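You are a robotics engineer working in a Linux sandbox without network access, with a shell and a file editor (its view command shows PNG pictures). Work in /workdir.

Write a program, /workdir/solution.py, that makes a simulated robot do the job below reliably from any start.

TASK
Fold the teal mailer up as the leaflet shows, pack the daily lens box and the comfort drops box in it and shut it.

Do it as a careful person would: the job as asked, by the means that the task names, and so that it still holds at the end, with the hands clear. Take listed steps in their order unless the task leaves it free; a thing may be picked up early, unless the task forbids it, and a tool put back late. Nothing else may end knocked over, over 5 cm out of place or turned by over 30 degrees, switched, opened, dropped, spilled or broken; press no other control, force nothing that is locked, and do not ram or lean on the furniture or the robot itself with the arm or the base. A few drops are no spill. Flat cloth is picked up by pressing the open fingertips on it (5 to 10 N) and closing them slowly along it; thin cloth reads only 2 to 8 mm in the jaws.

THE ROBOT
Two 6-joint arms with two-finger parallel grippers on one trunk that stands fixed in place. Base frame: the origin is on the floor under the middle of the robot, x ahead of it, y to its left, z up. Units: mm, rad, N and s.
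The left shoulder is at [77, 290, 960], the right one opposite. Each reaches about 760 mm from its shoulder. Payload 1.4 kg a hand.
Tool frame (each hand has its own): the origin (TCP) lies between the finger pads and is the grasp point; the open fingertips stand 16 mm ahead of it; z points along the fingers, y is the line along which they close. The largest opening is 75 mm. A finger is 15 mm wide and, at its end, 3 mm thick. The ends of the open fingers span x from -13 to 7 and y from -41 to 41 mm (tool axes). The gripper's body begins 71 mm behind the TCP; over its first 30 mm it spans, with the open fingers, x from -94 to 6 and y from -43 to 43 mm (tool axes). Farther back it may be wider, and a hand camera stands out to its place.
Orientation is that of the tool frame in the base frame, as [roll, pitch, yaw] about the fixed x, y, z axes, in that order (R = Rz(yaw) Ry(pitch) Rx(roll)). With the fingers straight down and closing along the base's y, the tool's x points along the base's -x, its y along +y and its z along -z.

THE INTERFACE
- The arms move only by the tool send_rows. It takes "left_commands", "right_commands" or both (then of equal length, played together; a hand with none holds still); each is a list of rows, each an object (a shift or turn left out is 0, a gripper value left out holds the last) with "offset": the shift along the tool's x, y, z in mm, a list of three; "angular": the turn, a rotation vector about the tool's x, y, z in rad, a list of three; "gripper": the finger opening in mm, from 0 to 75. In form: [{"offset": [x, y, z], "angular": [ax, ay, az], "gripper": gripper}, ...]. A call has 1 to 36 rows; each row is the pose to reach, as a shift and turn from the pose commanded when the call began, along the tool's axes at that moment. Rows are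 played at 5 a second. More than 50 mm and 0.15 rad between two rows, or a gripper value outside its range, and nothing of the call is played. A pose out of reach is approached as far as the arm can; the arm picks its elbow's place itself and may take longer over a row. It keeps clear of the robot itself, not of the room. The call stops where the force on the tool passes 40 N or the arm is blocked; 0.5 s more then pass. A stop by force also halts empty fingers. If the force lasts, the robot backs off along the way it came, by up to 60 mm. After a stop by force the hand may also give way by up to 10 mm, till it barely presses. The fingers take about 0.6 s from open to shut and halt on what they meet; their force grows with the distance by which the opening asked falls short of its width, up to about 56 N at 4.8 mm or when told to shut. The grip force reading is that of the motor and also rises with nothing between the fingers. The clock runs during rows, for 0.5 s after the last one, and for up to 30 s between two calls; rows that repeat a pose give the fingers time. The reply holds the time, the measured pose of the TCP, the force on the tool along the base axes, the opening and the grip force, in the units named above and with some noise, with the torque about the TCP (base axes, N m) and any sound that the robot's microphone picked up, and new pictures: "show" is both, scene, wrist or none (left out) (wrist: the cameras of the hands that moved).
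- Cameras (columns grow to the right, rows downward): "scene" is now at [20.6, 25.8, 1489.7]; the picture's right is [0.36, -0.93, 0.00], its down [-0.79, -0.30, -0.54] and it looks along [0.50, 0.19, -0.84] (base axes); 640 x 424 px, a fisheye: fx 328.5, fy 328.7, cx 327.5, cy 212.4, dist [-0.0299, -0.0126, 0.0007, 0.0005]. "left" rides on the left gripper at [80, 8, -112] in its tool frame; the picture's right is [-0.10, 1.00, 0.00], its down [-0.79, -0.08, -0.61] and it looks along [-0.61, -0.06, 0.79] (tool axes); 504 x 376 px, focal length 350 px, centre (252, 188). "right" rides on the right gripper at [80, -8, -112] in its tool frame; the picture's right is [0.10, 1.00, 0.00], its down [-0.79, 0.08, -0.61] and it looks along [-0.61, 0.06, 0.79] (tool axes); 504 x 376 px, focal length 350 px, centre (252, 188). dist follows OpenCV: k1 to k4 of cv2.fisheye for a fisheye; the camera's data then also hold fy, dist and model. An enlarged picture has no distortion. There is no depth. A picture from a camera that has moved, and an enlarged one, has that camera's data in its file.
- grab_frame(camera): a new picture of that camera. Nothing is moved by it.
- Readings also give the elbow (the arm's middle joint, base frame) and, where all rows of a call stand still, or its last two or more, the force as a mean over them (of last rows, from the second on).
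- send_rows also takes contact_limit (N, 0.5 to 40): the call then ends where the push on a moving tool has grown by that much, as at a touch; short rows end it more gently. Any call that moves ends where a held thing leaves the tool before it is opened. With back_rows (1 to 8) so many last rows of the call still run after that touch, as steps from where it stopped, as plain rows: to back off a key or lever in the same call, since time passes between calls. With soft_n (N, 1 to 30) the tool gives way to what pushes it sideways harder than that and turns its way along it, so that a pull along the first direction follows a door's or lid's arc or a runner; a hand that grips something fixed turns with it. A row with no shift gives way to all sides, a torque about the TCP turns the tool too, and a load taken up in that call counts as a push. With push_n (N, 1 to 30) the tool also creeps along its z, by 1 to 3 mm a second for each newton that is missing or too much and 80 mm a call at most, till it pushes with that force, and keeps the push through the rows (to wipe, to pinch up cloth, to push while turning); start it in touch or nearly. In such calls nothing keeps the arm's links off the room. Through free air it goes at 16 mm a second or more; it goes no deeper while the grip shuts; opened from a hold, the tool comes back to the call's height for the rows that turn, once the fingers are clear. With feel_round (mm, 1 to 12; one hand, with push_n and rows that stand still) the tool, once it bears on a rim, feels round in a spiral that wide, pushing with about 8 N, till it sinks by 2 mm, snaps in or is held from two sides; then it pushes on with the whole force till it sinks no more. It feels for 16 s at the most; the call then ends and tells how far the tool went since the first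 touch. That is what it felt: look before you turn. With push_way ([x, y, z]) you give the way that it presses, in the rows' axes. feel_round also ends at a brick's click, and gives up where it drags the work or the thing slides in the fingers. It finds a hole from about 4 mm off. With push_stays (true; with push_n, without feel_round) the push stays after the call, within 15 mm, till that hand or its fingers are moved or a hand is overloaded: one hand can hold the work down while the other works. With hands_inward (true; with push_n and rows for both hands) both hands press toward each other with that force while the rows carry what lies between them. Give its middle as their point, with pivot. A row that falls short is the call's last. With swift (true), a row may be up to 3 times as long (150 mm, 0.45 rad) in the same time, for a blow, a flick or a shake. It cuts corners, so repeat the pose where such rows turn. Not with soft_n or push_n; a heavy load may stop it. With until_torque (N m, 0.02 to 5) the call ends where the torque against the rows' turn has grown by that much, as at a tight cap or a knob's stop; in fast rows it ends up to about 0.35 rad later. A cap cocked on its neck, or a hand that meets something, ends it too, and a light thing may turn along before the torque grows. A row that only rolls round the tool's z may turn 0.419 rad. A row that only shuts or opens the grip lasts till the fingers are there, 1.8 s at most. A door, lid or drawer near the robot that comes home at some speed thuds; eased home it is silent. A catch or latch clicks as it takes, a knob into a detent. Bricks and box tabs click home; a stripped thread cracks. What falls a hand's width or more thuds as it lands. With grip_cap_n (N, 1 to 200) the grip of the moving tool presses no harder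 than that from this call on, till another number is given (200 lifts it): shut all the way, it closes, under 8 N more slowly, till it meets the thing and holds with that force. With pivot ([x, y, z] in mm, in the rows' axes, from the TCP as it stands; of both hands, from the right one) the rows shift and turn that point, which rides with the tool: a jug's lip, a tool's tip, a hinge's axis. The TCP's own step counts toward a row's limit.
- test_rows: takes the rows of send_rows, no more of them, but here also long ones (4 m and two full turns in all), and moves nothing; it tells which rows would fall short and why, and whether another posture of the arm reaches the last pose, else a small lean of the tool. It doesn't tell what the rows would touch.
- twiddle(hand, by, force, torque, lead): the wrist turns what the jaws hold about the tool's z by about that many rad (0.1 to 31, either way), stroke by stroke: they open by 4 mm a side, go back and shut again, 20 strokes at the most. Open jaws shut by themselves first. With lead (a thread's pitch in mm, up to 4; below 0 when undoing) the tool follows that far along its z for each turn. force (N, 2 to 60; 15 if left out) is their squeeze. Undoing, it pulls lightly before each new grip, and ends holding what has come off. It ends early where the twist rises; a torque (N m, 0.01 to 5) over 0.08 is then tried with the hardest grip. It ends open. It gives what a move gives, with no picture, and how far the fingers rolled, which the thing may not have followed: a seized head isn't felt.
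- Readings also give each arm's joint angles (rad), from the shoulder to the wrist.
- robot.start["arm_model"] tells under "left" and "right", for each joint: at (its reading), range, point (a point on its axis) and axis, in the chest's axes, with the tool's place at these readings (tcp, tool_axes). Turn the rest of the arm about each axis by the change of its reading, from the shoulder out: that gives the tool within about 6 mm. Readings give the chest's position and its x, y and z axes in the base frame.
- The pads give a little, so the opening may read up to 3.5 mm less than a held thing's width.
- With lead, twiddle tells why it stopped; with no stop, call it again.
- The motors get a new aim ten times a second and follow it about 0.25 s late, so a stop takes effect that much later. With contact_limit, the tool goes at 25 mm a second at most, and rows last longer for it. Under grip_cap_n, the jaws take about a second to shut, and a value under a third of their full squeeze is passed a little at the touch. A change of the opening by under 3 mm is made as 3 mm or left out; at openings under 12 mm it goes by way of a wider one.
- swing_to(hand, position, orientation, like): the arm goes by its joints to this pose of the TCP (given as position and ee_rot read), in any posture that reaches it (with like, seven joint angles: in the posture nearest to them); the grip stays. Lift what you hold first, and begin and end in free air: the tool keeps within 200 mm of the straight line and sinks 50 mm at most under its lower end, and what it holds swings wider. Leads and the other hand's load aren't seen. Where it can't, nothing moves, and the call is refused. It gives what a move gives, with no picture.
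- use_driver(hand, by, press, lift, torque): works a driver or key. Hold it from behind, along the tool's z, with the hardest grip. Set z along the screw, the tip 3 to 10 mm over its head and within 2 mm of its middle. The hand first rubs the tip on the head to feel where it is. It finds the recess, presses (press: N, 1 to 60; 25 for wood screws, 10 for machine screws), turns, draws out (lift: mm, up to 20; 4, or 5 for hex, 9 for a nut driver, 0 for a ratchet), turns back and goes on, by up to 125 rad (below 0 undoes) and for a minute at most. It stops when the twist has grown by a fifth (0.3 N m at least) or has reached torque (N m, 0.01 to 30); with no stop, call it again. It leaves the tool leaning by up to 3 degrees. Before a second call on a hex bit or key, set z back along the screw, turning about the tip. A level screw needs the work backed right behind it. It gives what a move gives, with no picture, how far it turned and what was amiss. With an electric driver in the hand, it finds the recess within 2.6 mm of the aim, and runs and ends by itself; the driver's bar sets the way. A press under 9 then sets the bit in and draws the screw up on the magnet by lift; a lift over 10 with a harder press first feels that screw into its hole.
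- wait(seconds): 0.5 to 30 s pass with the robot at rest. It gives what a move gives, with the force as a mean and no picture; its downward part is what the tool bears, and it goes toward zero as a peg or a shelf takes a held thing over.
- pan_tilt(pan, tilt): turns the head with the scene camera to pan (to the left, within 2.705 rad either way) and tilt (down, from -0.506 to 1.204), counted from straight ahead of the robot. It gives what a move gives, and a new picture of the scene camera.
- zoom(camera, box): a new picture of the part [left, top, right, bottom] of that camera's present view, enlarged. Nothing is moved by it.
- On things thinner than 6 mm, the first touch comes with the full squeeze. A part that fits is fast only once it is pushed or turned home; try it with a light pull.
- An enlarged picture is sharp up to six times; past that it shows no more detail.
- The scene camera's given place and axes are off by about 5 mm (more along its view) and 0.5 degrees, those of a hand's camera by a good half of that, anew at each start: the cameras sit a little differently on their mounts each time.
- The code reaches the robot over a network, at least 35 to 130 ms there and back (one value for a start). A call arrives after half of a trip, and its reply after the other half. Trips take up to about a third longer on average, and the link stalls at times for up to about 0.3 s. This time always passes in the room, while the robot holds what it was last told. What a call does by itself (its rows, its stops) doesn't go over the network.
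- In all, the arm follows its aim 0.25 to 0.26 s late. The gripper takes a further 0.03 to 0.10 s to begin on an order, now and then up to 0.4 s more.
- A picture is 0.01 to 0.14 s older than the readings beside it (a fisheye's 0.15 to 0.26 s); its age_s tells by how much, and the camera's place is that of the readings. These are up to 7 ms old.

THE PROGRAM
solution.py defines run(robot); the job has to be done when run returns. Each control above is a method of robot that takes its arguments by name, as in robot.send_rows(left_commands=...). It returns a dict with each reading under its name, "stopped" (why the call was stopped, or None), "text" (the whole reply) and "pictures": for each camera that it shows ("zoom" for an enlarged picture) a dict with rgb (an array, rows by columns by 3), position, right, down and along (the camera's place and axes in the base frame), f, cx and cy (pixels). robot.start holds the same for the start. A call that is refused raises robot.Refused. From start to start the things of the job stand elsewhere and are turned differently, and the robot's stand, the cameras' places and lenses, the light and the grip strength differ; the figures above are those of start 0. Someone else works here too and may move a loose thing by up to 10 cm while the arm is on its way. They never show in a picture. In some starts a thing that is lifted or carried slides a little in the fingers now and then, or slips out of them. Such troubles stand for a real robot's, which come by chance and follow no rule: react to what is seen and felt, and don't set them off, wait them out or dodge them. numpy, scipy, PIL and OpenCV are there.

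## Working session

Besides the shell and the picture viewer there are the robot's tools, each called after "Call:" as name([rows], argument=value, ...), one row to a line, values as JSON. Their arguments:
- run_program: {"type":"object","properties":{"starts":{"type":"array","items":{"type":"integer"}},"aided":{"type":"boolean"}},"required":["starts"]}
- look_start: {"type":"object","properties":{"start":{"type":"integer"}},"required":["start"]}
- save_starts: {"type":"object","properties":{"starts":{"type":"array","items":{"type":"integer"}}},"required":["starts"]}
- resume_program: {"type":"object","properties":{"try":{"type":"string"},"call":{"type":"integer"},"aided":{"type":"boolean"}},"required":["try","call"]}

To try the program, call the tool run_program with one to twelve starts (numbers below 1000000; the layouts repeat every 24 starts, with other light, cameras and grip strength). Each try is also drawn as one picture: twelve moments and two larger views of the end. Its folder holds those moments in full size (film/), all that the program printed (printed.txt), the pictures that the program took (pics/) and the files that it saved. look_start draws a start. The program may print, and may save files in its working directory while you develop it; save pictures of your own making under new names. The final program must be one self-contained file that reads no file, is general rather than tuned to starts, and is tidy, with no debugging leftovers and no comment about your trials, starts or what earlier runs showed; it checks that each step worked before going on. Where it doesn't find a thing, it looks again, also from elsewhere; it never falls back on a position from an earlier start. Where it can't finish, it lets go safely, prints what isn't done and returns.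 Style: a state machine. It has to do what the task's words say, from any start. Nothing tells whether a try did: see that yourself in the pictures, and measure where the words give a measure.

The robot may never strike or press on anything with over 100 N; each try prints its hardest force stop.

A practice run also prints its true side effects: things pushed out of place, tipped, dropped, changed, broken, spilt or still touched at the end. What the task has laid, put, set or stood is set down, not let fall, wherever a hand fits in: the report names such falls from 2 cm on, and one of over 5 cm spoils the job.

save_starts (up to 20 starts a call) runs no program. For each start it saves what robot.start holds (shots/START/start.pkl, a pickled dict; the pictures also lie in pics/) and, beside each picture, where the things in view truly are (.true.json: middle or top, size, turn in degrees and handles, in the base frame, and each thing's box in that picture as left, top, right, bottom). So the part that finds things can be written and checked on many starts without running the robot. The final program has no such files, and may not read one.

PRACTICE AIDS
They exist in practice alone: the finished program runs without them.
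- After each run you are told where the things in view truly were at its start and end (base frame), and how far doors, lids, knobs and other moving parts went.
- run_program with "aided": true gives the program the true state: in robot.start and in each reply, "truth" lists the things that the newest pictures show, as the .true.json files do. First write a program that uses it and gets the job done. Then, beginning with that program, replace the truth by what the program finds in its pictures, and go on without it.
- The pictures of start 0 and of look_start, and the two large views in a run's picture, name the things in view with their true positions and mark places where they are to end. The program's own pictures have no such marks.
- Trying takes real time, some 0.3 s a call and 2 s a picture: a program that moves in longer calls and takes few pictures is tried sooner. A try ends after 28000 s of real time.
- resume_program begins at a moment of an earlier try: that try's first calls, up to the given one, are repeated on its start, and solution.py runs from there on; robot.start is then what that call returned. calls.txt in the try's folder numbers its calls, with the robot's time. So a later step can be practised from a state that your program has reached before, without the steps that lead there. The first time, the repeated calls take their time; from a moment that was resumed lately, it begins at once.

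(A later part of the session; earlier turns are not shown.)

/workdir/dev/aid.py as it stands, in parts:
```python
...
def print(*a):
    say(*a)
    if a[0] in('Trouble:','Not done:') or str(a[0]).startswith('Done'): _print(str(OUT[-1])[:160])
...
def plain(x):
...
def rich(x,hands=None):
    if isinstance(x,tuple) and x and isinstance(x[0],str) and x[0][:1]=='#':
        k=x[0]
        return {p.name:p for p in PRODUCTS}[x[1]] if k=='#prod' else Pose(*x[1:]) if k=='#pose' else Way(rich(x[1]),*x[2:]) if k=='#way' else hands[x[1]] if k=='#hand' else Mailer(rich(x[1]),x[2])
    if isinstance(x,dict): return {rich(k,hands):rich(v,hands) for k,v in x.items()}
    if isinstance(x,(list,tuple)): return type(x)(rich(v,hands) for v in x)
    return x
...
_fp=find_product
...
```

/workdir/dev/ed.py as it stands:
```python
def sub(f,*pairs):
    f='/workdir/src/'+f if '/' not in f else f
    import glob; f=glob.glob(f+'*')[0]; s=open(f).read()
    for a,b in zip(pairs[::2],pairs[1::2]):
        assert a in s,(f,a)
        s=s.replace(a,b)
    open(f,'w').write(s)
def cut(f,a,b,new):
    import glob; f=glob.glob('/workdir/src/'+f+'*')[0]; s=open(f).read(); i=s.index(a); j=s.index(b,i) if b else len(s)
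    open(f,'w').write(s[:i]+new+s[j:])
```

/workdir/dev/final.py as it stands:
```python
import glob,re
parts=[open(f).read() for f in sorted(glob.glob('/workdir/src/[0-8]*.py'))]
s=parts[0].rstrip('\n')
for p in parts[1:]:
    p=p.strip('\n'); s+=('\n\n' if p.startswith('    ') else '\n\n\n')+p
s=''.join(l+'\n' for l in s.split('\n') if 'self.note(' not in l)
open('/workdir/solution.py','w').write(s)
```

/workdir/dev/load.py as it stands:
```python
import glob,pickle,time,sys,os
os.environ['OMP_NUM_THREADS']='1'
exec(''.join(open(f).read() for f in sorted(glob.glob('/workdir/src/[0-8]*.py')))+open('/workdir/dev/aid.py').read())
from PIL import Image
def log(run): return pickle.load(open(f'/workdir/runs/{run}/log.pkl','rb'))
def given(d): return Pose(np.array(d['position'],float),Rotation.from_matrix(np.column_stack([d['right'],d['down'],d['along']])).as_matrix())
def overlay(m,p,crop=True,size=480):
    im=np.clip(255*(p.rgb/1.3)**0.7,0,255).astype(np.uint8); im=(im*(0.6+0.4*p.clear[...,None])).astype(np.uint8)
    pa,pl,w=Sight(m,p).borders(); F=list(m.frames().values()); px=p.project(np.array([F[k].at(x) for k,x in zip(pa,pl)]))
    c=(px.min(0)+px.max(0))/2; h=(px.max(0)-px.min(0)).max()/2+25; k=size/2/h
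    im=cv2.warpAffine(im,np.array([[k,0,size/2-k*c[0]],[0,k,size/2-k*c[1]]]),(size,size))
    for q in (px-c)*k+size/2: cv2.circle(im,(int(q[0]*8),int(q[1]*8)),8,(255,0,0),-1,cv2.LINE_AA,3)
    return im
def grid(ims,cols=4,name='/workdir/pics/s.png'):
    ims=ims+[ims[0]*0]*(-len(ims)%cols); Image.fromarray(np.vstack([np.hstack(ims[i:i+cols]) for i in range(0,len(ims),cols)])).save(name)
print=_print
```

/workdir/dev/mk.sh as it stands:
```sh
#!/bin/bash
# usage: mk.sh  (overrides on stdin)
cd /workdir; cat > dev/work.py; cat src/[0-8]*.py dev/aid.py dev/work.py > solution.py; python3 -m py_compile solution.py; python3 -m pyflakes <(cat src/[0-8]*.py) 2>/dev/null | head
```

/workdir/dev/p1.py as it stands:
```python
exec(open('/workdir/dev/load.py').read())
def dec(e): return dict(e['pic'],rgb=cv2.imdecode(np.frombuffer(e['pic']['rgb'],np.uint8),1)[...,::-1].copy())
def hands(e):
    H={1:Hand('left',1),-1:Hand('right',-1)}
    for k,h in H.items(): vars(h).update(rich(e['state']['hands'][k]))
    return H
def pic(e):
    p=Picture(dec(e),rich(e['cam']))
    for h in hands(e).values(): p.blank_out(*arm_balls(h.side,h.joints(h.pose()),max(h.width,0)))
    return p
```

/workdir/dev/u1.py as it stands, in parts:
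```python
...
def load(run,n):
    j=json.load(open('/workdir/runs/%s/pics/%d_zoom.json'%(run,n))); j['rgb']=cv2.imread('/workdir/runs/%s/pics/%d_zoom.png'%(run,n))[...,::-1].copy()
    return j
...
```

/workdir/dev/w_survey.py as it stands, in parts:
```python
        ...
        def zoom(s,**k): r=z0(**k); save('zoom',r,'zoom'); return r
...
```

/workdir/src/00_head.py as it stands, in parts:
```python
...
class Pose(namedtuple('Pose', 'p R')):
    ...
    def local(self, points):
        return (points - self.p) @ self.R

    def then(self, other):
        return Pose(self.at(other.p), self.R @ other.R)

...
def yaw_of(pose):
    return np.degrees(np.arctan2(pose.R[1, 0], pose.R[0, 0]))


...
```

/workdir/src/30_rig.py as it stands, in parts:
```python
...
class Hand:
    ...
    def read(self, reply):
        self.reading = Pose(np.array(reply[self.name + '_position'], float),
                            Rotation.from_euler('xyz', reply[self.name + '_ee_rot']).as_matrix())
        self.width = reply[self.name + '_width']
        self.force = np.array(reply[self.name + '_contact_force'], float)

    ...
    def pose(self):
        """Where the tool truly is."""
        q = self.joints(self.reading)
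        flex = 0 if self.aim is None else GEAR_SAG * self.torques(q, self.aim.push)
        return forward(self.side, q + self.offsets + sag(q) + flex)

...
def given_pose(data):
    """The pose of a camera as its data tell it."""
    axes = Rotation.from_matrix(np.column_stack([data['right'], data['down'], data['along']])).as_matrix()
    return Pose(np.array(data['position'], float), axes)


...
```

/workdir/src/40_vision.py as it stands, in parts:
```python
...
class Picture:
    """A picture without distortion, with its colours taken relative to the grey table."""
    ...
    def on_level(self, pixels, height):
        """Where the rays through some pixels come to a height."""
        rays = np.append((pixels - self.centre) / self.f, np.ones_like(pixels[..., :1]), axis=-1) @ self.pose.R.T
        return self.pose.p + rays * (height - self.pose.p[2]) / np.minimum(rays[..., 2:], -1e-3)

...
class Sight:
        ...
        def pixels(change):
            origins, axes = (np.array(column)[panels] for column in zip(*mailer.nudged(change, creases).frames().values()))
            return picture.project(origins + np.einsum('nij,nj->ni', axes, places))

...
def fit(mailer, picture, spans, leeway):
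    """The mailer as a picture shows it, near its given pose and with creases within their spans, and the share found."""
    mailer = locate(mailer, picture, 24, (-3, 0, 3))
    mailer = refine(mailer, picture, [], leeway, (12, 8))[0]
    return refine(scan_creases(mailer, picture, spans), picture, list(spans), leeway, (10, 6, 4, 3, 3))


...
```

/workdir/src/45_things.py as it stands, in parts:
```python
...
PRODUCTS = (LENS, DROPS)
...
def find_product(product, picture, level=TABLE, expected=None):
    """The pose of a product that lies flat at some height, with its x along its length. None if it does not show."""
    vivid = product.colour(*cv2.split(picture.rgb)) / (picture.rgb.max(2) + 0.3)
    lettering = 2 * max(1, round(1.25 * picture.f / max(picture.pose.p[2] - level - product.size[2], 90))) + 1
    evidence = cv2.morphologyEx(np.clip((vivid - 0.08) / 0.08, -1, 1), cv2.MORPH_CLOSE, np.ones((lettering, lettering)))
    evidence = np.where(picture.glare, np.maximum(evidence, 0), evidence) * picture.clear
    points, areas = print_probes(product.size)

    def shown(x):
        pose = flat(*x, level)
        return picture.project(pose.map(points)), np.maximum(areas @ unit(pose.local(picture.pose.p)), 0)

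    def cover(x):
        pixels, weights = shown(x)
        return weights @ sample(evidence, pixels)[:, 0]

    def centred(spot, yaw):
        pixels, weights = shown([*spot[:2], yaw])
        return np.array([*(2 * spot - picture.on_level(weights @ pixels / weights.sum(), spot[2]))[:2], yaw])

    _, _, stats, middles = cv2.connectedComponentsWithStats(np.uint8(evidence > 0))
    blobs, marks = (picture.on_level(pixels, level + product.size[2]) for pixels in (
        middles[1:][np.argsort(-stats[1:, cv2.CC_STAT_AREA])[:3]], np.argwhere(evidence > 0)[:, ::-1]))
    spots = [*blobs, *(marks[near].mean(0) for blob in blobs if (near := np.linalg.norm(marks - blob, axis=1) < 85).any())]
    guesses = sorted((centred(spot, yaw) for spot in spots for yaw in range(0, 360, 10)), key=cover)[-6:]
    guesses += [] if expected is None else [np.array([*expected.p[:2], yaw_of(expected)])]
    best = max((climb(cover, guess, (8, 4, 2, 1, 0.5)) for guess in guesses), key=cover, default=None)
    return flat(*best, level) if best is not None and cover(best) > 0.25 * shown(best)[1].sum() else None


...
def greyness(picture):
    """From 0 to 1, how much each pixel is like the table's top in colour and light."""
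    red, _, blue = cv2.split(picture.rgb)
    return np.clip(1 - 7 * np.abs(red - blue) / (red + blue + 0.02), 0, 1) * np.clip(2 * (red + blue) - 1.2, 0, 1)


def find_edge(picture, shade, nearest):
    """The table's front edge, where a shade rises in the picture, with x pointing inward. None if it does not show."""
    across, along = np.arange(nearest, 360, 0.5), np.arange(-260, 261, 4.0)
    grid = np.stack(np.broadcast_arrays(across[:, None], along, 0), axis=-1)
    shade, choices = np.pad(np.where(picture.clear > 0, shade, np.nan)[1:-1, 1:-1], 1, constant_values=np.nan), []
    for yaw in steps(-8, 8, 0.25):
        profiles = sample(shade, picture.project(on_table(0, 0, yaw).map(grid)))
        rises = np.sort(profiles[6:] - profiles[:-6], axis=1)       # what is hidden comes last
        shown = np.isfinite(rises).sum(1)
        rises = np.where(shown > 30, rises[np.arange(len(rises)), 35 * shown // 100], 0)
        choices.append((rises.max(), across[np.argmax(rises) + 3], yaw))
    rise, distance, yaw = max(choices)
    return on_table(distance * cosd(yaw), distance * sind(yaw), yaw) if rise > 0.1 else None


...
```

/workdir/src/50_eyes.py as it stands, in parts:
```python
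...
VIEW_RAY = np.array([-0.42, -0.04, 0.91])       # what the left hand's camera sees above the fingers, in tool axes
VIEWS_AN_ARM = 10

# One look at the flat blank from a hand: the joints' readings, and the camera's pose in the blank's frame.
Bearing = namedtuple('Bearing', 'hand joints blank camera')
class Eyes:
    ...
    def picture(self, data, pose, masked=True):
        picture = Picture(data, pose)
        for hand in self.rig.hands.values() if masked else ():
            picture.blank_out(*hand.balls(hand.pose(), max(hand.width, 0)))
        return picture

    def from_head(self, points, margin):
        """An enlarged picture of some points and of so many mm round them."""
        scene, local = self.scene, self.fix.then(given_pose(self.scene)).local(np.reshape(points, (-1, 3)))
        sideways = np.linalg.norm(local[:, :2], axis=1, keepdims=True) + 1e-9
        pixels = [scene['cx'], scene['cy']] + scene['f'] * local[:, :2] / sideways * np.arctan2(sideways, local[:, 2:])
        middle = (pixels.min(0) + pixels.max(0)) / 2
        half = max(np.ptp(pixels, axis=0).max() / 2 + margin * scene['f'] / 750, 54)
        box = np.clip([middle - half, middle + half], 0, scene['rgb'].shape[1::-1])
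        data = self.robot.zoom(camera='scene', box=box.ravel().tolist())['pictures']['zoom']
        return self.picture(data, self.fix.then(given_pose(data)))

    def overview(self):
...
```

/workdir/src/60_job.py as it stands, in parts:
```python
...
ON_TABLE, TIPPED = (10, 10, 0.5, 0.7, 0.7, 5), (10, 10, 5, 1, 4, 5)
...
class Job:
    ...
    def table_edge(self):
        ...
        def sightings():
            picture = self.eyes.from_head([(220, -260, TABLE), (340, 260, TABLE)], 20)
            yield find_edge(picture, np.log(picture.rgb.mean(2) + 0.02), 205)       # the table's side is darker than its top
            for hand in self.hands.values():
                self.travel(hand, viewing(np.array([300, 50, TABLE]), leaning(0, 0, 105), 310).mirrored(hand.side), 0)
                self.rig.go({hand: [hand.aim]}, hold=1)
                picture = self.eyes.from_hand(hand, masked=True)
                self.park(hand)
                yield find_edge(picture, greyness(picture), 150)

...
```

View /workdir/pics/s.png

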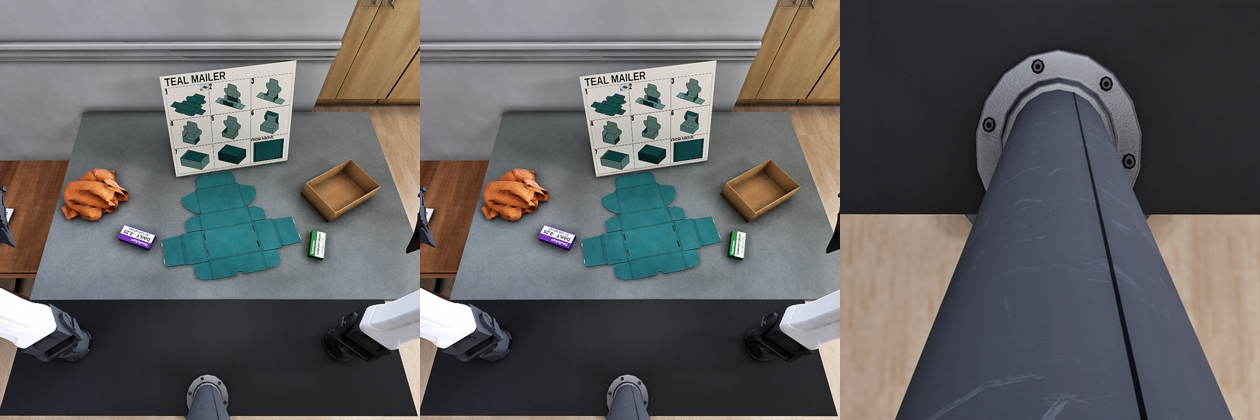

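```bash
cd /workdir && python3 - <<'E'
exec(open('dev/ed.py').read())
sub('50','''VIEWS_AN_ARM = 10
''','''VIEWS_AN_ARM = 10
TRUNK_RIM, TRUNK_TOP = 174.0, 860.0     # the trunk hides from the head all that lies behind this rim
''',
'''        middle = (pixels.min(0) + pixels.max(0)) / 2
''','''        size = scene['rgb'].shape[1::-1]
        middle = np.clip((pixels.min(0) + pixels.max(0)) / 2, 0, size)
''',
"0, scene['rgb'].shape[1::-1])","0, size)",
'''        return self.picture(data, self.fix.then(given_pose(data)))
''','''        picture = self.picture(data, self.fix.then(given_pose(data)))
        level = picture.on_level(np.indices(picture.clear.shape[::-1]).T, TRUNK_TOP)
        picture.clear *= self.fix.local(level)[..., 0] > TRUNK_RIM
        return picture
''')
sub('45','def find_edge(picture, shade, nearest):','def find_edge(picture, shade):','np.arange(nearest, 360, 0.5)','np.arange(150, 360, 0.5)',
'''        middles[1:][np.argsort(-stats[1:, cv2.CC_STAT_AREA])[:3]], np.argwhere(evidence > 0)[:, ::-1]))
''','''        middles[1:][np.argsort(-stats[1:, cv2.CC_STAT_AREA])], np.argwhere(evidence > 0)[:, ::-1]))
    blobs = blobs[(np.abs(blobs[:, :2] - (470, 0)) < (290, 720)).all(1)][:3]      # those that lie on the table
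''')
sub('60','+ 0.02), 205)       #','+ 0.02))      #','greyness(picture), 150)','greyness(picture))')
E
cat > dev/t_m.py <<'E'
exec(open('/workdir/dev/p1.py').read())
L=log('083_start42')
for i in (33,34,36,41,46,49,69,102,109):
    e=L[i]; p=pic(e); fix=rich(e['state']['fix'])
    level=p.on_level(np.indices(p.clear.shape[::-1]).T,TRUNK_TOP); p.clear*=fix.local(level)[...,0]>TRUNK_RIM
    m=rich(e['state']['job']['mailer']); t=time.time()
    s,q=fit(m,p,{},TIPPED if i in (49,69,102) else ON_TABLE); print(i,e['tag'],s.pose.p.round(),round(yaw_of(s.pose),1),round(q,2),round(time.time()-t,2))
import json
def P(f,mask=True):
    d=json.load(open(f[:-4]+'.json')); d['rgb']=np.array(Image.open(f).convert('RGB')); p=Picture(d,given(d))
    if mask: p.clear*=p.on_level(np.indices(p.clear.shape[::-1]).T,TRUNK_TOP)[...,0]>TRUNK_RIM
    return p
for run in ('069_start12','069_start13','069_start14','069_start15','069_start16','079_start17','079_start18','079_start19','079_start20','083_start42','082_start3'):
    fs=sorted(glob.glob(f'runs/{run}/pics/*zoom.png'),key=lambda s:int(s.split('/')[-1].split('_')[0]))
    p=P(fs[6]); e=find_edge(p,np.log(p.rgb.mean(2)+0.02)); o=P(fs[5],False)
    print(run,None if e is None else (round(e.p[0]),yaw_of(e).round(1)),[None if (x:=_fp(k,o)) is None else x.p[:2].round() for k in PRODUCTS])
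E
grep -n "find_product" dev/aid.py; python3 dev/t_m.py
```

```text
89:_fp=find_product
90:def find_product(product,picture,level=TABLE,expected=None):Traceback (most recent call last):
  File "/workdir/dev/t_m.py", line 4, in <module>
    e=L[i]; p=pic(e); fix=rich(e['state']['fix'])
              ~~~^^^
  File "<string>", line 8, in pic
KeyError: 'cam'
```

```bash
cd /workdir && sed -n 60,103p dev/aid.py; python3 - <<'E'
exec(open('/workdir/dev/p1.py').read())
L=log('083_start42')
for i in (32,33,34,49): print(i,L[i]['tag'],list(L[i]))
E
```

```text
NOTES=True
class Dev(Job):
    def state(s):
        return plain(dict(job={k:v for k,v in vars(s).items() if k not in('rig','eyes','hands','robot')},hands={k:dict(vars(h)) for k,h in s.hands.items()},fix=s.eyes.fix,scene={k:(np.zeros(v.shape,bool) if k=='rgb' else v) for k,v in s.eyes.scene.items()} if len(LOG)<3 else None,call=s.rig.robot.n,clock=s.rig.reply.get('clock')))
    def keep(s,tag,**k):
        pic,t=s.rig.robot.last or (None,[])
        if pic is not None and not isinstance(pic['rgb'],bytes): pic=dict(pic,rgb=cv2.imencode('.jpg',pic['rgb'][...,::-1],[cv2.IMWRITE_JPEG_QUALITY,96,cv2.IMWRITE_JPEG_SAMPLING_FACTOR,cv2.IMWRITE_JPEG_SAMPLING_FACTOR_444])[1].tobytes())
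        LOG.append(dict(tag=tag,pic=pic,truth=t,state=s.state(),**plain(k))); return t
    def hl(s):
        return ' '.join('%s e%s F%s w%.1f'%(h.name[0],np.round(h.pose().at(TIP)-h.aim.pose.at(TIP)).astype(int),np.round(h.force).astype(int),h.width)+('' if not h.aim.push.any() else ' P%s'%np.round(h.aim.push).astype(int)) for h in s.hands.values() if np.linalg.norm(h.aim.pose.p-PARKED.mirrored(h.side).p)>20)
    def note(s,tag,cam=None):
        if not NOTES: return
        if tag in('down','pinched'): return say('  .',tag,s.hl())
        if tag=='grip':
            h=s.carried[0]; P=h.pose().then(GRASP.inverted()); pic=s.eyes.from_hand(h); r=_fp(cam,pic,P.p[2]); t=[t for t in s.keep('grip',cam=pic.pose,level=P.p[2]) if t['name']==cam.name]
            return say('  [%d] grip'%(len(LOG)-1),'none' if r is None else '%s y%.0f'%(np.round(P.local(r.p)[:2],1),yaw_of(P.inverted().then(r))),'true %s t%d'%(np.round(P.local(np.array(t[0]['centre']))).astype(int),t[0]['tilt']) if t else '',s.hl())
        if cam: s.rig.robot.grab_frame(camera=cam)
        else: s.eyes.from_head(s.mailer.pose.at(20,0,50),200)
        t=s.keep(tag); say('  [%d] %s:'%(len(LOG)-1,tag),tline(t),'|',s.hl())
    def sightings(s,leeway):
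        for i,(m,q) in enumerate(Job.sightings(s,leeway)):
            t=s.keep('look',seen=m,share=q,leeway=leeway); T,tt=tpose(t); a=now(t)
            say('  [%d] look%s q%.2f'%(len(LOG)-1,i or '',q),'M(%.0f,%.0f) y%.0f'%(*m.pose.p[:2],yaw_of(m.pose)),'' if T is None else 'err(%.0f,%.0f) %.1f t%d'%(*(m.pose.p-T.p)[:2],yaw_of(m.pose)-yaw_of(T),tt['tilt']),
                ' '.join('%s=%.0f%s'%(short(k),m.angles[k],'/%.0f'%a[k] if k in a else '') for k in m.angles if k in s.free or abs(a.get(k,m.angles[k])-m.angles[k])>4),s.hl())
            yield m,q
_cal=Eyes.calibrate
def cal(s,bearings):
    D.keep('cal',bearings=[tuple(b) for b in bearings]); _cal(s,bearings); say('  cal',len(bearings),[np.round(h.offsets*1000).astype(int).tolist() for h in s.rig.hands.values()])
Eyes.calibrate=cal
_fp=find_product
def find_product(product,picture,level=TABLE,expected=None):
    r=_fp(product,picture,level,expected)
    if 'D' in globals():
        t=[t for t in D.keep('find',seen=r,cam=picture.pose,level=level) if t['name']==product.name]
        was=D.lying.get(product)
        if r is None or was is None or r.gap(was)[0]>2.5: say('  [%d] find'%(len(LOG)-1),product.name[:5],'none' if r is None else '(%.0f,%.0f) y%.0f'%(*r.p[:2],yaw_of(r)),'true (%d,%d,%d) y%d t%d'%(*t[0]['centre'],t[0]['yaw'],t[0]['tilt']) if t else '')
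    return r
_fl=fit_lid
def fit_lid(m,p):
    r,q=_fl(m,p)
    if 'D' in globals():
        a=now(D.keep('lid',seen=r,cam=p.pose)); say('  [%d] side q%.2f lid=%.0f/%.0f tuck=%.0f/%.0f'%(len(LOG)-1,q,r.angles['lid'],a.get('lid',999),r.angles['tuck'],a.get('tuck',999)),np.round(r.pose.p-m.pose.p))
    return r,q
_take=Rig.take
32 look ['tag', 'pic', 'truth', 'state', 'seen', 'share', 'leeway']
33 look ['tag', 'pic', 'truth', 'state', 'seen', 'share', 'leeway']
34 look ['tag', 'pic', 'truth', 'state', 'seen', 'share', 'leeway']
49 look ['tag', 'pic', 'truth', 'state', 'seen', 'share', 'leeway']
```

```bash
cd /workdir && python3 - <<'E'
s=open('dev/t_m.py').read()
s=s.replace("for i in (33,34,36,41,46,49,69,102,109):","for i in (33,34,36,41,46,49,69,102,109):").replace("e=L[i]; p=pic(e); fix=rich(e['state']['fix'])","e=L[i]; fix=rich(e['state']['fix']); e['cam']=plain(fix.then(given(e['pic']))); p=pic(e)")
open('dev/t_m.py','w').write(s)
E
python3 dev/t_m.py
```

```text
33 look [314. -58. 740.] 5.2 0.92 0.04
34 look [290. -52. 740.] 2.4 0.96 0.05
36 look [289. -51. 740.] 2.3 0.89 0.04
41 look [289. -51. 740.] 2.3 0.91 0.04
46 look [289. -51. 740.] 2.3 0.95 0.04
49 look [288. -53. 752.] 1.1 0.79 0.04
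69 look [287. -54. 753.] -0.4 0.79 0.04
102 look [287. -51. 753.] -0.1 0.79 0.04
109 look [289. -51. 740.] -0.6 0.94 0.04
069_start12 (247, np.float64(0.2)) [array([386., 387.]), array([ 395., -251.])]
069_start13 (298, np.float64(0.5)) [array([486., 325.]), array([ 466., -239.])]
069_start14 (245, np.float64(0.2)) [array([415., 324.]), array([ 422., -341.])]
069_start15 (249, np.float64(0.2)) [array([417., 295.]), array([ 430., -402.])]
069_start16 (248, np.float64(0.2)) [array([384., 448.]), array([ 389., -275.])]
079_start17 (239, np.float64(-0.2)) [array([424., 379.]), array([ 383., -341.])]
079_start18 None [array([393., 222.]), array([ 366., -354.])]
079_start19 (290, np.float64(0.0)) [array([460., 270.]), array([ 481., -376.])]
079_start20 (286, np.float64(-0.5)) [array([450., 297.]), array([ 442., -378.])]
083_start42 None [array([391., 225.]), array([ 361., -346.])]
082_start3 (239, np.float64(0.2)) [array([378., 250.]), array([ 423., -413.])]
```

```bash
cd /workdir && dev/mk.sh <<'E'
STOP=['fold the front wall up']
E
```

```text
(no output)
```

Call:
run_program(starts=[18,42], aided=true)

```text
start 18: the program ran to its end; ended at 338 s after 380 calls; force stops 0; side effects: none; picture: runs/084_start18/film.png
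truly, at the start (base frame, mm): teal mailer middle [383.0, -78.0, 741.0], turned -79.0 degrees; daily lens box middle [391.0, 225.0, 750.0], turned 70.0 degrees; teal mailer inside top [387.0, -77.0, 743.0], turned -79.0 degrees; comfort drops box middle [364.0, -347.0, 749.0], turned -16.0 degrees; teal mailer left front ear middle [280.0, 12.0, 741.0], turned to -0.0 degrees (shut 90.0, open 0.0); teal mailer right wall top middle [414.0, -229.0, 741.0], turned to 0.0 degrees (shut 90.0, open 0.0); teal mailer right inner wall middle [421.0, -263.0, 741.0], turned to 0.0 degrees (shut 90.0, open 0.0); teal mailer right front ear middle [322.0, -201.0, 741.0], turned to -0.0 degrees (shut 90.0, open 0.0); teal mailer right outer wall middle [407.0, -195.0, 741.0], turned to -0.0 degrees (shut 90.0, open 0.0); teal mailer left wall top middle [353.0, 74.0, 741.0], turned to 0.0 degrees (shut 90.0, open 0.0); teal mailer left outer wall middle [360.0, 40.0, 741.0], turned to -0.0 degrees (shut 90.0, open 0.0); teal mailer left inner wall middle [346.0, 108.0, 741.0], turned to 0.0 degrees (shut 90.0, open 0.0); teal mailer front wall middle [300.0, -94.0, 741.0], turned to 0.0 degrees (shut 90.0, open 0.0); teal mailer right back ear middle [487.0, -168.0, 741.0], turned to 0.0 degrees (shut 90.0, open 0.0); teal mailer left back ear middle [444.0, 46.0, 741.0], turned to 0.0 degrees (shut 90.0, open 0.0); teal mailer back wall middle [467.0, -61.0, 741.0], turned to -0.0 degrees (shut 90.0, open 0.0)
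truly, at the end (base frame, mm): teal mailer middle [370.0, -55.0, 741.0], turned -90.0 degrees; daily lens box middle [340.0, 328.0, 750.0], turned 0.0 degrees; teal mailer inside top [374.0, -55.0, 743.0], turned -90.0 degrees; comfort drops box middle [328.0, -438.0, 749.0], turned -2.0 degrees; teal mailer right inner wall middle [370.0, -244.0, 743.0], turned to 0.5 degrees (shut 90.0, open 0.0); orange t-shirt middle [552.0, 387.0, 768.0], its own corners (two of the hem, then the upper outer ends) [[489.0, 405.0, 742.0], [518.0, 318.0, 742.0], [548.0, 291.0, 741.0], [508.0, 469.0, 741.0]], the middle of its top edge [652.0, 366.0, 742.0], 20% lying open; teal mailer right wall top middle [370.0, -210.0, 742.0], turned to 0.7 degrees (shut 90.0, open 0.0); teal mailer right front ear middle [296.0, -164.0, 764.0], turned to 1.2 degrees (shut 90.0, open 0.0); mailing box middle [560.0, -449.0, 770.0], turned 121.0 degrees; teal mailer right outer wall middle [370.0, -175.0, 742.0], turned to 0.3 degrees (shut 90.0, open 0.0); teal mailer left inner wall middle [370.0, 134.0, 742.0], turned to -0.0 degrees (shut 90.0, open 0.0); teal mailer right back ear middle [446.0, -164.0, 762.0], turned to 1.3 degrees (shut 90.0, open 0.0); teal mailer right lid wing middle [511.0, -155.0, 818.0], turned to 0.0 degrees (shut 90.0, open 0.0); teal mailer left wall top middle [370.0, 100.0, 742.0], turned to 0.1 degrees (shut 90.0, open 0.0); teal mailer left front ear middle [296.0, 53.0, 764.0], turned to 0.0 degrees (shut 90.0, open 0.0)
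truly, parts that move: teal mailer left front ear turns from 90 (shut) to 0 (open) degrees: -0 at the start, -0 to -0 on the way, 0 at the end; teal mailer right wall top turns from 90 (shut) to 0 (open) degrees: 0 at the start, 0 to 0.7 on the way, 0.7 at the end; teal mailer right inner wall turns from 90 (shut) to 0 (open) degrees: 0 at the start, 0 to 0.5 on the way, 0.5 at the end; teal mailer right front ear turns from 90 (shut) to 0 (open) degrees: -0 at the start, -0 to 4.7 on the way, 1.2 at the end; teal mailer right outer wall turns from 90 (shut) to 0 (open) degrees: -0 at the start, -0 to 4.3 on the way, 0.3 at the end; teal mailer left wall top turns from 90 (shut) to 0 (open) degrees: 0 at the start, 0 to 0.1 on the way, 0.1 at the end; teal mailer left outer wall turns from 90 (shut) to 0 (open) degrees: -0 at the start, -0 to 0.6 on the way, 0.5 at the end; teal mailer left inner wall turns from 90 (shut) to 0 (open) degrees: 0 at the start, 0 to 0 on the way, -0 at the end

start 42: the program ran to its end; ended at 337 s after 393 calls; force stops 0; side effects: none; picture: runs/084_start42/film.png
truly, at the start (base frame, mm): teal mailer middle [383.0, -78.0, 741.0], turned -79.0 degrees; daily lens box middle [391.0, 225.0, 750.0], turned 70.0 degrees; teal mailer inside top [387.0, -77.0, 743.0], turned -79.0 degrees; comfort drops box middle [364.0, -347.0, 749.0], turned -16.0 degrees; teal mailer left front ear middle [280.0, 12.0, 741.0], turned to -0.0 degrees (shut 90.0, open 0.0); teal mailer left outer wall middle [360.0, 40.0, 741.0], turned to -0.0 degrees (shut 90.0, open 0.0); teal mailer left wall top middle [353.0, 74.0, 741.0], turned to 0.0 degrees (shut 90.0, open 0.0); teal mailer left inner wall middle [346.0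, 108.0, 741.0], turned to 0.0 degrees (shut 90.0, open 0.0); teal mailer front wall middle [300.0, -94.0, 741.0], turned to 0.0 degrees (shut 90.0, open 0.0); teal mailer right front ear middle [322.0, -201.0, 741.0], turned to -0.0 degrees (shut 90.0, open 0.0); teal mailer left back ear middle [444.0, 46.0, 741.0], turned to 0.0 degrees (shut 90.0, open 0.0); teal mailer right outer wall middle [407.0, -195.0, 741.0], turned to -0.0 degrees (shut 90.0, open 0.0); teal mailer right wall top middle [414.0, -229.0, 741.0], turned to 0.0 degrees (shut 90.0, open 0.0); teal mailer back wall middle [467.0, -61.0, 741.0], turned to -0.0 degrees (shut 90.0, open 0.0); teal mailer right inner wall middle [421.0, -263.0, 741.0], turned to 0.0 degrees (shut 90.0, open 0.0); teal mailer right back ear middle [487.0, -168.0, 741.0], turned to 0.0 degrees (shut 90.0, open 0.0)
truly, at the end (base frame, mm): teal mailer middle [376.0, -56.0, 741.0], turned -91.0 degrees; daily lens box middle [340.0, 327.0, 750.0], turned -1.0 degrees; teal mailer inside top [380.0, -56.0, 743.0], turned -91.0 degrees; comfort drops box middle [329.0, -439.0, 749.0], turned -1.0 degrees; teal mailer right inner wall middle [372.0, -245.0, 743.0], turned to 0.5 degrees (shut 90.0, open 0.0); orange t-shirt middle [552.0, 387.0, 768.0], its own corners (two of the hem, then the upper outer ends) [[489.0, 405.0, 742.0], [518.0, 318.0, 742.0], [548.0, 291.0, 741.0], [508.0, 469.0, 741.0]], the middle of its top edge [652.0, 366.0, 742.0], 20% lying open; teal mailer right wall top middle [373.0, -211.0, 742.0], turned to 0.7 degrees (shut 90.0, open 0.0); teal mailer right front ear middle [300.0, -164.0, 764.0], turned to 1.2 degrees (shut 90.0, open 0.0); mailing box middle [560.0, -449.0, 770.0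], turned 121.0 degrees; teal mailer right outer wall middle [374.0, -176.0, 742.0], turned to 0.3 degrees (shut 90.0, open 0.0); teal mailer left inner wall middle [379.0, 133.0, 742.0], turned to -0.0 degrees (shut 90.0, open 0.0); teal mailer right back ear middle [450.0, -167.0, 762.0], turned to 1.3 degrees (shut 90.0, open 0.0); teal mailer right lid wing middle [515.0, -159.0, 818.0], turned to 0.1 degrees (shut 90.0, open 0.0); teal mailer left wall top middle [379.0, 98.0, 742.0], turned to 0.1 degrees (shut 90.0, open 0.0); teal mailer left front ear middle [304.0, 54.0, 764.0], turned to 0.0 degrees (shut 90.0, open 0.0)
truly, parts that move: teal mailer left front ear turns from 90 (shut) to 0 (open) degrees: -0 at the start, -0 to -0 on the way, 0 at the end; teal mailer left outer wall turns from 90 (shut) to 0 (open) degrees: -0 at the start, -0.1 to 0.4 on the way, 0.3 at the end; teal mailer left wall top turns from 90 (shut) to 0 (open) degrees: 0 at the start, 0 to 0.1 on the way, 0.1 at the end; teal mailer left inner wall turns from 90 (shut) to 0 (open) degrees: 0 at the start, 0 to 0 on the way, -0 at the end; teal mailer front wall turns from 90 (shut) to 0 (open) degrees: 0 at the start, -3.4 to 90 on the way, 47.3 at the end; teal mailer right front ear turns from 90 (shut) to 0 (open) degrees: -0 at the start, -0 to 4.4 on the way, 1.2 at the end; teal mailer left back ear turns from 90 (shut) to 0 (open) degrees: 0 at the start, 0 to 0 on the way, 0 at the end; teal mailer right outer wall turns from 90 (shut) to 0 (open) degrees: -0 at the start, -0 to 3.7 on the way, 0.3 at the end
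```

```bash
cd /workdir && python3 dev/final.py && python3 -m py_compile solution.py && cp solution.py backup/solution_084.py && tar czf backup/src_084.tgz src dev && awk 'length>135' solution.py | wc -l; wc -l solution.py
```

```text
0
2149 solution.py
```

Call:
run_program(starts=[21,22,23,66])

```text
start 21: the program ran to its end; ended at 1207 s after 1443 calls; force stops 0; side effects: none; picture: runs/085_start21/film.png
truly, at the start (base frame, mm): teal mailer middle [432.0, 1.0, 741.0], turned -64.0 degrees; daily lens box middle [390.0, 259.0, 750.0], turned 124.0 degrees; teal mailer inside top [436.0, 2.0, 743.0], turned -64.0 degrees; comfort drops box middle [398.0, -371.0, 749.0], turned -162.0 degrees; teal mailer left front ear middle [309.0, 61.0, 741.0], turned to -0.0 degrees (shut 90.0, open 0.0); teal mailer right front ear middle [404.0, -134.0, 741.0], turned to -0.0 degrees (shut 90.0, open 0.0); teal mailer front wall middle [356.0, -37.0, 741.0], turned to 0.0 degrees (shut 90.0, open 0.0); teal mailer left wall top middle [364.0, 140.0, 741.0], turned to 0.0 degrees (shut 90.0, open 0.0); teal mailer left outer wall middle [379.0, 108.0, 741.0], turned to -0.0 degrees (shut 90.0, open 0.0); teal mailer left inner wall middle [349.0, 170.0, 741.0], turned to 0.0 degrees (shut 90.0, open 0.0); teal mailer right outer wall middle [485.0, -107.0, 741.0], turned to -0.0 degrees (shut 90.0, open 0.0); teal mailer right wall top middle [500.0, -138.0, 741.0], turned to 0.0 degrees (shut 90.0, open 0.0); teal mailer left back ear middle [460.0, 135.0, 741.0], turned to 0.0 degrees (shut 90.0, open 0.0); teal mailer right inner wall middle [515.0, -169.0, 741.0], turned to 0.0 degrees (shut 90.0, open 0.0); teal mailer back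 wall middle [509.0, 38.0, 741.0], turned to -0.0 degrees (shut 90.0, open 0.0); teal mailer right back ear middle [555.0, -60.0, 741.0], turned to 0.0 degrees (shut 90.0, open 0.0)
truly, at the end (base frame, mm): teal mailer middle [403.0, -2.0, 741.0], turned -92.0 degrees; mailing box middle [596.0, -399.0, 770.0], turned 85.0 degrees; orange t-shirt middle [602.0, 437.0, 768.0], its own corners (two of the hem, then the upper outer ends) [[539.0, 455.0, 742.0], [568.0, 368.0, 742.0], [598.0, 341.0, 741.0], [558.0, 519.0, 741.0]], the middle of its top edge [702.0, 416.0, 742.0], 20% lying open; teal mailer right wall top middle [400.0, -88.0, 805.0], turned to 82.4 degrees (shut 90.0, open 0.0); teal mailer right front ear middle [369.0, -86.0, 772.0], turned to 89.5 degrees (shut 90.0, open 0.0); teal mailer right outer wall middle [400.0, -91.0, 773.0], turned to 89.6 degrees (shut 90.0, open 0.0); teal mailer left wall top middle [406.0, 83.0, 805.0], turned to 79.4 degrees (shut 90.0, open 0.0); teal mailer left front ear middle [376.0, 84.0, 772.0], turned to 89.5 degrees (shut 90.0, open 0.0); teal mailer right inner wall middle [400.0, -84.0, 774.0], turned to 96.9 degrees (shut 90.0, open 0.0); teal mailer right lid wing middle [401.0, -80.0, 779.0], turned to 89.1 degrees (shut 90.0, open 0.0); teal mailer left outer wall middle [406.0, 86.0, 773.0], turned to 89.7 degrees (shut 90.0, open 0.0); teal mailer left inner wall middle [406.0, 79.0, 775.0], turned to 99.9 degrees (shut 90.0, open 0.0); teal mailer left lid wing middle [407.0, 75.0, 779.0], turned to 89.1 degrees (shut 90.0, open 0.0)
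truly, parts that move: teal mailer left front ear turns from 90 (shut) to 0 (open) degrees: -0 at the start, -21.1 to 153.8 on the way, 89.5 at the end; teal mailer right front ear turns from 90 (shut) to 0 (open) degrees: -0 at the start, -21.1 to 157.3 on the way, 89.5 at the end; teal mailer front wall turns from 90 (shut) to 0 (open) degrees: 0 at the start, -4.4 to 144 on the way, 89.4 at the end; teal mailer left wall top turns from 90 (shut) to 0 (open) degrees: 0 at the start, 0 to 80.4 on the way, 79.4 at the end; teal mailer left outer wall turns from 90 (shut) to 0 (open) degrees: -0 at the start, -0 to 90.5 on the way, 89.7 at the end; teal mailer left inner wall turns from 90 (shut) to 0 (open) degrees: 0 at the start, 0 to 111.1 on the way, 99.9 at the end; teal mailer right outer wall turns from 90 (shut) to 0 (open) degrees: -0 at the start, -0 to 90.4 on the way, 89.6 at the end; teal mailer right wall top turns from 90 (shut) to 0 (open) degrees: 0 at the start, -0.3 to 98.5 on the way, 82.4 at the end
Step: survey the table
Step: lay the daily lens box aside
Step: raise the back wall
Trouble: the blank would not slide into place
Step: raise the back wall
Step: bring the mailer within reach
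Step: raise the front wall
Step: fold the front wall up
Step: fold the back wall up
Step: fold the left ears in
Step: fold the right ears in
Step: roll the left side wall in
Step: roll the right side wall in
Step: bend the lid back
Step: bring the mailer within reach
Step: pack the daily lens box
Step: pack the comfort drops box
Step: bend the left wing in
Step: bend the right wing in
Step: bring the mailer within reach
Step: bend the tuck
Step: shut the lid
Done: the mailer is folded, packed and shut.

start 22: the program ran to its end; ended at 1217 s after 1373 calls; force stops 0; side effects: none; picture: runs/085_start22/film.png
truly, at the start (base frame, mm): teal mailer middle [479.0, 66.0, 741.0], turned -115.0 degrees; daily lens box middle [480.0, 349.0, 750.0], turned 147.0 degrees; teal mailer inside top [483.0, 65.0, 743.0], turned -115.0 degrees; comfort drops box middle [480.0, -327.0, 749.0], turned -105.0 degrees; teal mailer front wall middle [402.0, 103.0, 741.0], turned to 0.0 degrees (shut 90.0, open 0.0); teal mailer left front ear middle [449.0, 201.0, 741.0], turned to -0.0 degrees (shut 90.0, open 0.0); teal mailer right inner wall middle [399.0, -105.0, 741.0], turned to 0.0 degrees (shut 90.0, open 0.0); teal mailer right wall top middle [413.0, -74.0, 741.0], turned to 0.0 degrees (shut 90.0, open 0.0); teal mailer right front ear middle [357.0, 4.0, 741.0], turned to -0.0 degrees (shut 90.0, open 0.0); teal mailer right outer wall middle [428.0, -42.0, 741.0], turned to -0.0 degrees (shut 90.0, open 0.0); teal mailer left outer wall middle [530.0, 175.0, 741.0], turned to -0.0 degrees (shut 90.0, open 0.0); teal mailer left wall top middle [545.0, 207.0, 741.0], turned to 0.0 degrees (shut 90.0, open 0.0); teal mailer left inner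 wall middle [560.0, 238.0, 741.0], turned to 0.0 degrees (shut 90.0, open 0.0); teal mailer right back ear middle [509.0, -68.0, 741.0], turned to 0.0 degrees (shut 90.0, open 0.0); teal mailer back wall middle [557.0, 30.0, 741.0], turned to -0.0 degrees (shut 90.0, open 0.0); teal mailer left back ear middle [602.0, 129.0, 741.0], turned to 0.0 degrees (shut 90.0, open 0.0)
truly, at the end (base frame, mm): teal mailer middle [386.0, 43.0, 741.0], turned -85.0 degrees; daily lens box middle [390.0, 48.0, 753.0], turned 95.0 degrees; teal mailer left wall top middle [379.0, 128.0, 805.0], turned to 81.1 degrees (shut 90.0, open 0.0); teal mailer left front ear middle [348.0, 126.0, 772.0], turned to 89.5 degrees (shut 90.0, open 0.0); teal mailer left outer wall middle [379.0, 132.0, 773.0], turned to 89.6 degrees (shut 90.0, open 0.0); teal mailer left inner wall middle [379.0, 125.0, 775.0], turned to 98.2 degrees (shut 90.0, open 0.0); teal mailer left lid wing middle [381.0, 121.0, 779.0], turned to 89.1 degrees (shut 90.0, open 0.0); orange t-shirt middle [652.0, 487.0, 768.0], its own corners (two of the hem, then the upper outer ends) [[589.0, 505.0, 742.0], [618.0, 418.0, 742.0], [648.0, 391.0, 741.0], [608.0, 569.0, 741.0]], the middle of its top edge [752.0, 466.0, 742.0], 20% lying open; mailing box middle [649.0, -348.0, 770.0], turned -89.0 degrees
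truly, parts that move: teal mailer front wall turns from 90 (shut) to 0 (open) degrees: 0 at the start, -3.5 to 148.2 on the way, 89.4 at the end; teal mailer left front ear turns from 90 (shut) to 0 (open) degrees: -0 at the start, -33.1 to 157.7 on the way, 89.5 at the end; teal mailer right inner wall turns from 90 (shut) to 0 (open) degrees: 0 at the start, 0 to 110.6 on the way, 98.6 at the end; teal mailer right wall top turns from 90 (shut) to 0 (open) degrees: 0 at the start, -0.3 to 99.9 on the way, 80.7 at the end; teal mailer right front ear turns from 90 (shut) to 0 (open) degrees: -0 at the start, -33.1 to 150.3 on the way, 89.5 at the end; teal mailer right outer wall turns from 90 (shut) to 0 (open) degrees: -0 at the start, -0 to 90.4 on the way, 89.6 at the end; teal mailer left outer wall turns from 90 (shut) to 0 (open) degrees: -0 at the start, -0 to 90.4 on the way, 89.6 at the end; teal mailer left wall top turns from 90 (shut) to 0 (open) degrees: 0 at the start, 0 to 99.1 on the way, 81.1 at the end
Step: survey the table
Step: lay the daily lens box aside
Step: lay the comfort drops box aside
Step: raise the back wall
Step: raise the front wall
Step: fold the front wall up
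Step: fold the back wall up
Step: fold the left ears in
Step: fold the right ears in
Step: roll the left side wall in
Step: roll the right side wall in
Step: bend the lid back
Step: bring the mailer within reach
Step: pack the daily lens box
Step: pack the comfort drops box
Step: bend the left wing in
Step: bend the right wing in
Step: bend the tuck
Step: bring the mailer within reach
Step: shut the lid
Done: the mailer is folded, packed and shut.

start 23: the program ran to its end; ended at 1298 s after 1362 calls; force stops 1, the hardest at 40 N; side effects: none; picture: runs/085_start23/film.png
truly, at the start (base frame, mm): teal mailer middle [439.0, 59.0, 741.0], turned -120.0 degrees; daily lens box middle [403.0, 366.0, 750.0], turned -19.0 degrees; teal mailer inside top [443.0, 57.0, 743.0], turned -120.0 degrees; comfort drops box middle [398.0, -311.0, 749.0], turned -152.0 degrees; teal mailer right inner wall middle [344.0, -104.0, 741.0], turned to 0.0 degrees (shut 90.0, open 0.0); teal mailer right wall top middle [361.0, -75.0, 741.0], turned to 0.0 degrees (shut 90.0, open 0.0); teal mailer right outer wall middle [379.0, -45.0, 741.0], turned to -0.0 degrees (shut 90.0, open 0.0); teal mailer right front ear middle [312.0, 7.0, 741.0], turned to -0.0 degrees (shut 90.0, open 0.0); teal mailer right back ear middle [457.0, -77.0, 741.0], turned to 0.0 degrees (shut 90.0, open 0.0); teal mailer front wall middle [365.0, 102.0, 741.0], turned to 0.0 degrees (shut 90.0, open 0.0); teal mailer back wall middle [513.0, 16.0, 741.0], turned to -0.0 degrees (shut 90.0, open 0.0); teal mailer left front ear middle [421.0, 195.0, 741.0], turned to -0.0 degrees (shut 90.0, open 0.0); teal mailer right lid wing middle [535.0, -113.0, 741.0], turned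 to 0.0 degrees (shut 90.0, open 0.0); teal mailer left outer wall middle [499.0, 163.0, 741.0], turned to -0.0 degrees (shut 90.0, open 0.0); teal mailer lid middle [586.0, -26.0, 741.0], turned to -0.0 degrees (shut 90.0, open 0.0); teal mailer left wall top middle [517.0, 193.0, 741.0], turned to 0.0 degrees (shut 90.0, open 0.0)
truly, at the end (base frame, mm): teal mailer middle [380.0, 50.0, 741.0], turned -86.0 degrees; daily lens box middle [387.0, 55.0, 753.0], turned -86.0 degrees; mailing box middle [555.0, -383.0, 770.0], turned -85.0 degrees; teal mailer left wall top middle [373.0, 135.0, 805.0], turned to 82.7 degrees (shut 90.0, open 0.0); teal mailer left front ear middle [343.0, 133.0, 772.0], turned to 89.5 degrees (shut 90.0, open 0.0); teal mailer left outer wall middle [373.0, 139.0, 773.0], turned to 89.6 degrees (shut 90.0, open 0.0); orange t-shirt middle [602.0, 487.0, 768.0], its own corners (two of the hem, then the upper outer ends) [[539.0, 505.0, 742.0], [567.0, 418.0, 742.0], [598.0, 391.0, 741.0], [558.0, 569.0, 741.0]], the middle of its top edge [701.0, 466.0, 742.0], 20% lying open; teal mailer left inner wall middle [374.0, 132.0, 774.0], turned to 96.6 degrees (shut 90.0, open 0.0); teal mailer left lid wing middle [375.0, 128.0, 779.0], turned to 89.1 degrees (shut 90.0, open 0.0); teal mailer lid middle [380.0, 50.0, 802.0], turned to 91.4 degrees (shut 90.0, open 0.0)
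truly, parts that move: teal mailer right inner wall turns from 90 (shut) to 0 (open) degrees: 0 at the start, 0 to 108.4 on the way, 98.3 at the end; teal mailer right wall top turns from 90 (shut) to 0 (open) degrees: 0 at the start, 0 to 99.4 on the way, 80.9 at the end; teal mailer right outer wall turns from 90 (shut) to 0 (open) degrees: -0 at the start, -0 to 90.4 on the way, 89.6 at the end; teal mailer right front ear turns from 90 (shut) to 0 (open) degrees: -0 at the start, -22.3 to 152.9 on the way, 89.5 at the end; teal mailer right back ear turns from 90 (shut) to 0 (open) degrees: 0 at the start, -1.1 to 156.7 on the way, 89.5 at the end; teal mailer front wall turns from 90 (shut) to 0 (open) degrees: 0 at the start, -3.9 to 144.4 on the way, 89.2 at the end; teal mailer back wall turns from 90 (shut) to 0 (open) degrees: -0 at the start, -0.7 to 104.4 on the way, 91.1 at the end; teal mailer left front ear turns from 90 (shut) to 0 (open) degrees: -0 at the start, -22.3 to 157 on the way, 89.5 at the end
Step: survey the table
Step: lay the daily lens box aside
Step: lay the comfort drops box aside
Step: raise the back wall
Step: bring the mailer within reach
Step: raise the front wall
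Step: fold the front wall up
Step: fold the back wall up
Step: fold the left ears in
Step: fold the right ears in
Step: roll the left side wall in
Step: roll the right side wall in
Step: bend the lid back
Step: pack the daily lens box
Step: pack the comfort drops box
Step: bend the left wing in
Step: bring the mailer within reach
Step: bend the right wing in
Step: bend the tuck
Step: shut the lid
Done: the mailer is folded, packed and shut.

start 66: the program ran to its end; ended at 1184 s after 1423 calls; force stops 0; side effects: none; picture: runs/085_start66/film.png
truly, at the start (base frame, mm): teal mailer middle [383.0, -78.0, 741.0], turned -79.0 degrees; daily lens box middle [391.0, 225.0, 750.0], turned 70.0 degrees; teal mailer inside top [387.0, -77.0, 743.0], turned -79.0 degrees; comfort drops box middle [364.0, -347.0, 749.0], turned -16.0 degrees; teal mailer right front ear middle [322.0, -201.0, 741.0], turned to -0.0 degrees (shut 90.0, open 0.0); teal mailer right outer wall middle [407.0, -195.0, 741.0], turned to -0.0 degrees (shut 90.0, open 0.0); teal mailer right wall top middle [414.0, -229.0, 741.0], turned to 0.0 degrees (shut 90.0, open 0.0); teal mailer right inner wall middle [421.0, -263.0, 741.0], turned to 0.0 degrees (shut 90.0, open 0.0); teal mailer front wall middle [300.0, -94.0, 741.0], turned to 0.0 degrees (shut 90.0, open 0.0); teal mailer right back ear middle [487.0, -168.0, 741.0], turned to 0.0 degrees (shut 90.0, open 0.0); teal mailer back wall middle [467.0, -61.0, 741.0], turned to -0.0 degrees (shut 90.0, open 0.0); teal mailer left front ear middle [280.0, 12.0, 741.0], turned to -0.0 degrees (shut 90.0, open 0.0); orange t-shirt middle [552.0, 387.0, 768.0], its own corners (two of the hem, then the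 upper outer ends) [[489.0, 405.0, 742.0], [518.0, 318.0, 742.0], [548.0, 291.0, 741.0], [508.0, 469.0, 741.0]], the middle of its top edge [652.0, 366.0, 742.0], 20% lying open; teal mailer right lid wing middle [569.0, -142.0, 741.0], turned to 0.0 degrees (shut 90.0, open 0.0); teal mailer left outer wall middle [360.0, 40.0, 741.0], turned to -0.0 degrees (shut 90.0, open 0.0); teal mailer lid middle [550.0, -44.0, 741.0], turned to -0.0 degrees (shut 90.0, open 0.0)
truly, at the end (base frame, mm): teal mailer middle [391.0, -56.0, 741.0], turned -94.0 degrees; orange t-shirt middle [552.0, 387.0, 768.0], its own corners (two of the hem, then the upper outer ends) [[489.0, 405.0, 742.0], [518.0, 318.0, 742.0], [548.0, 291.0, 741.0], [508.0, 469.0, 741.0]], the middle of its top edge [652.0, 366.0, 742.0], 20% lying open; mailing box middle [560.0, -449.0, 770.0], turned 121.0 degrees; teal mailer right wall top middle [385.0, -141.0, 805.0], turned to 80.7 degrees (shut 90.0, open 0.0); teal mailer right front ear middle [355.0, -139.0, 772.0], turned to 89.5 degrees (shut 90.0, open 0.0); teal mailer right outer wall middle [385.0, -145.0, 773.0], turned to 89.6 degrees (shut 90.0, open 0.0); teal mailer right inner wall middle [386.0, -138.0, 775.0], turned to 98.5 degrees (shut 90.0, open 0.0); teal mailer right lid wing middle [387.0, -134.0, 779.0], turned to 89.1 degrees (shut 90.0, open 0.0)
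truly, parts that move: teal mailer right front ear turns from 90 (shut) to 0 (open) degrees: -0 at the start, -9.4 to 156.4 on the way, 89.5 at the end; teal mailer right outer wall turns from 90 (shut) to 0 (open) degrees: -0 at the start, -0 to 90.4 on the way, 89.6 at the end; teal mailer right wall top turns from 90 (shut) to 0 (open) degrees: 0 at the start, -0.2 to 99.5 on the way, 80.7 at the end; teal mailer right inner wall turns from 90 (shut) to 0 (open) degrees: 0 at the start, 0 to 110.9 on the way, 98.5 at the end; teal mailer front wall turns from 90 (shut) to 0 (open) degrees: 0 at the start, -3.4 to 139.5 on the way, 89.4 at the end; teal mailer right back ear turns from 90 (shut) to 0 (open) degrees: 0 at the start, -5.8 to 146.9 on the way, 89.5 at the end; teal mailer back wall turns from 90 (shut) to 0 (open) degrees: -0 at the start, -0.5 to 102 on the way, 91 at the end; teal mailer left front ear turns from 90 (shut) to 0 (open) degrees: -0 at the start, -9.4 to 150.4 on the way, 89.5 at the end
Step: survey the table
Step: lay the daily lens box aside
Step: lay the comfort drops box aside
Step: raise the back wall
Step: bring the mailer within reach
Step: raise the front wall
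Step: fold the front wall up
Step: fold the back wall up
Step: fold the left ears in
Step: fold the right ears in
Step: roll the left side wall in
Step: roll the right side wall in
Step: bend the lid back
Step: pack the daily lens box
Step: bring the mailer within reach
Step: pack the comfort drops box
Trouble: the comfort drops box is not where it was
Step: pack the comfort drops box
Step: bend the left wing in
Step: bend the right wing in
Step: bend the tuck
Step: shut the lid
Done: the mailer is folded, packed and shut.
```

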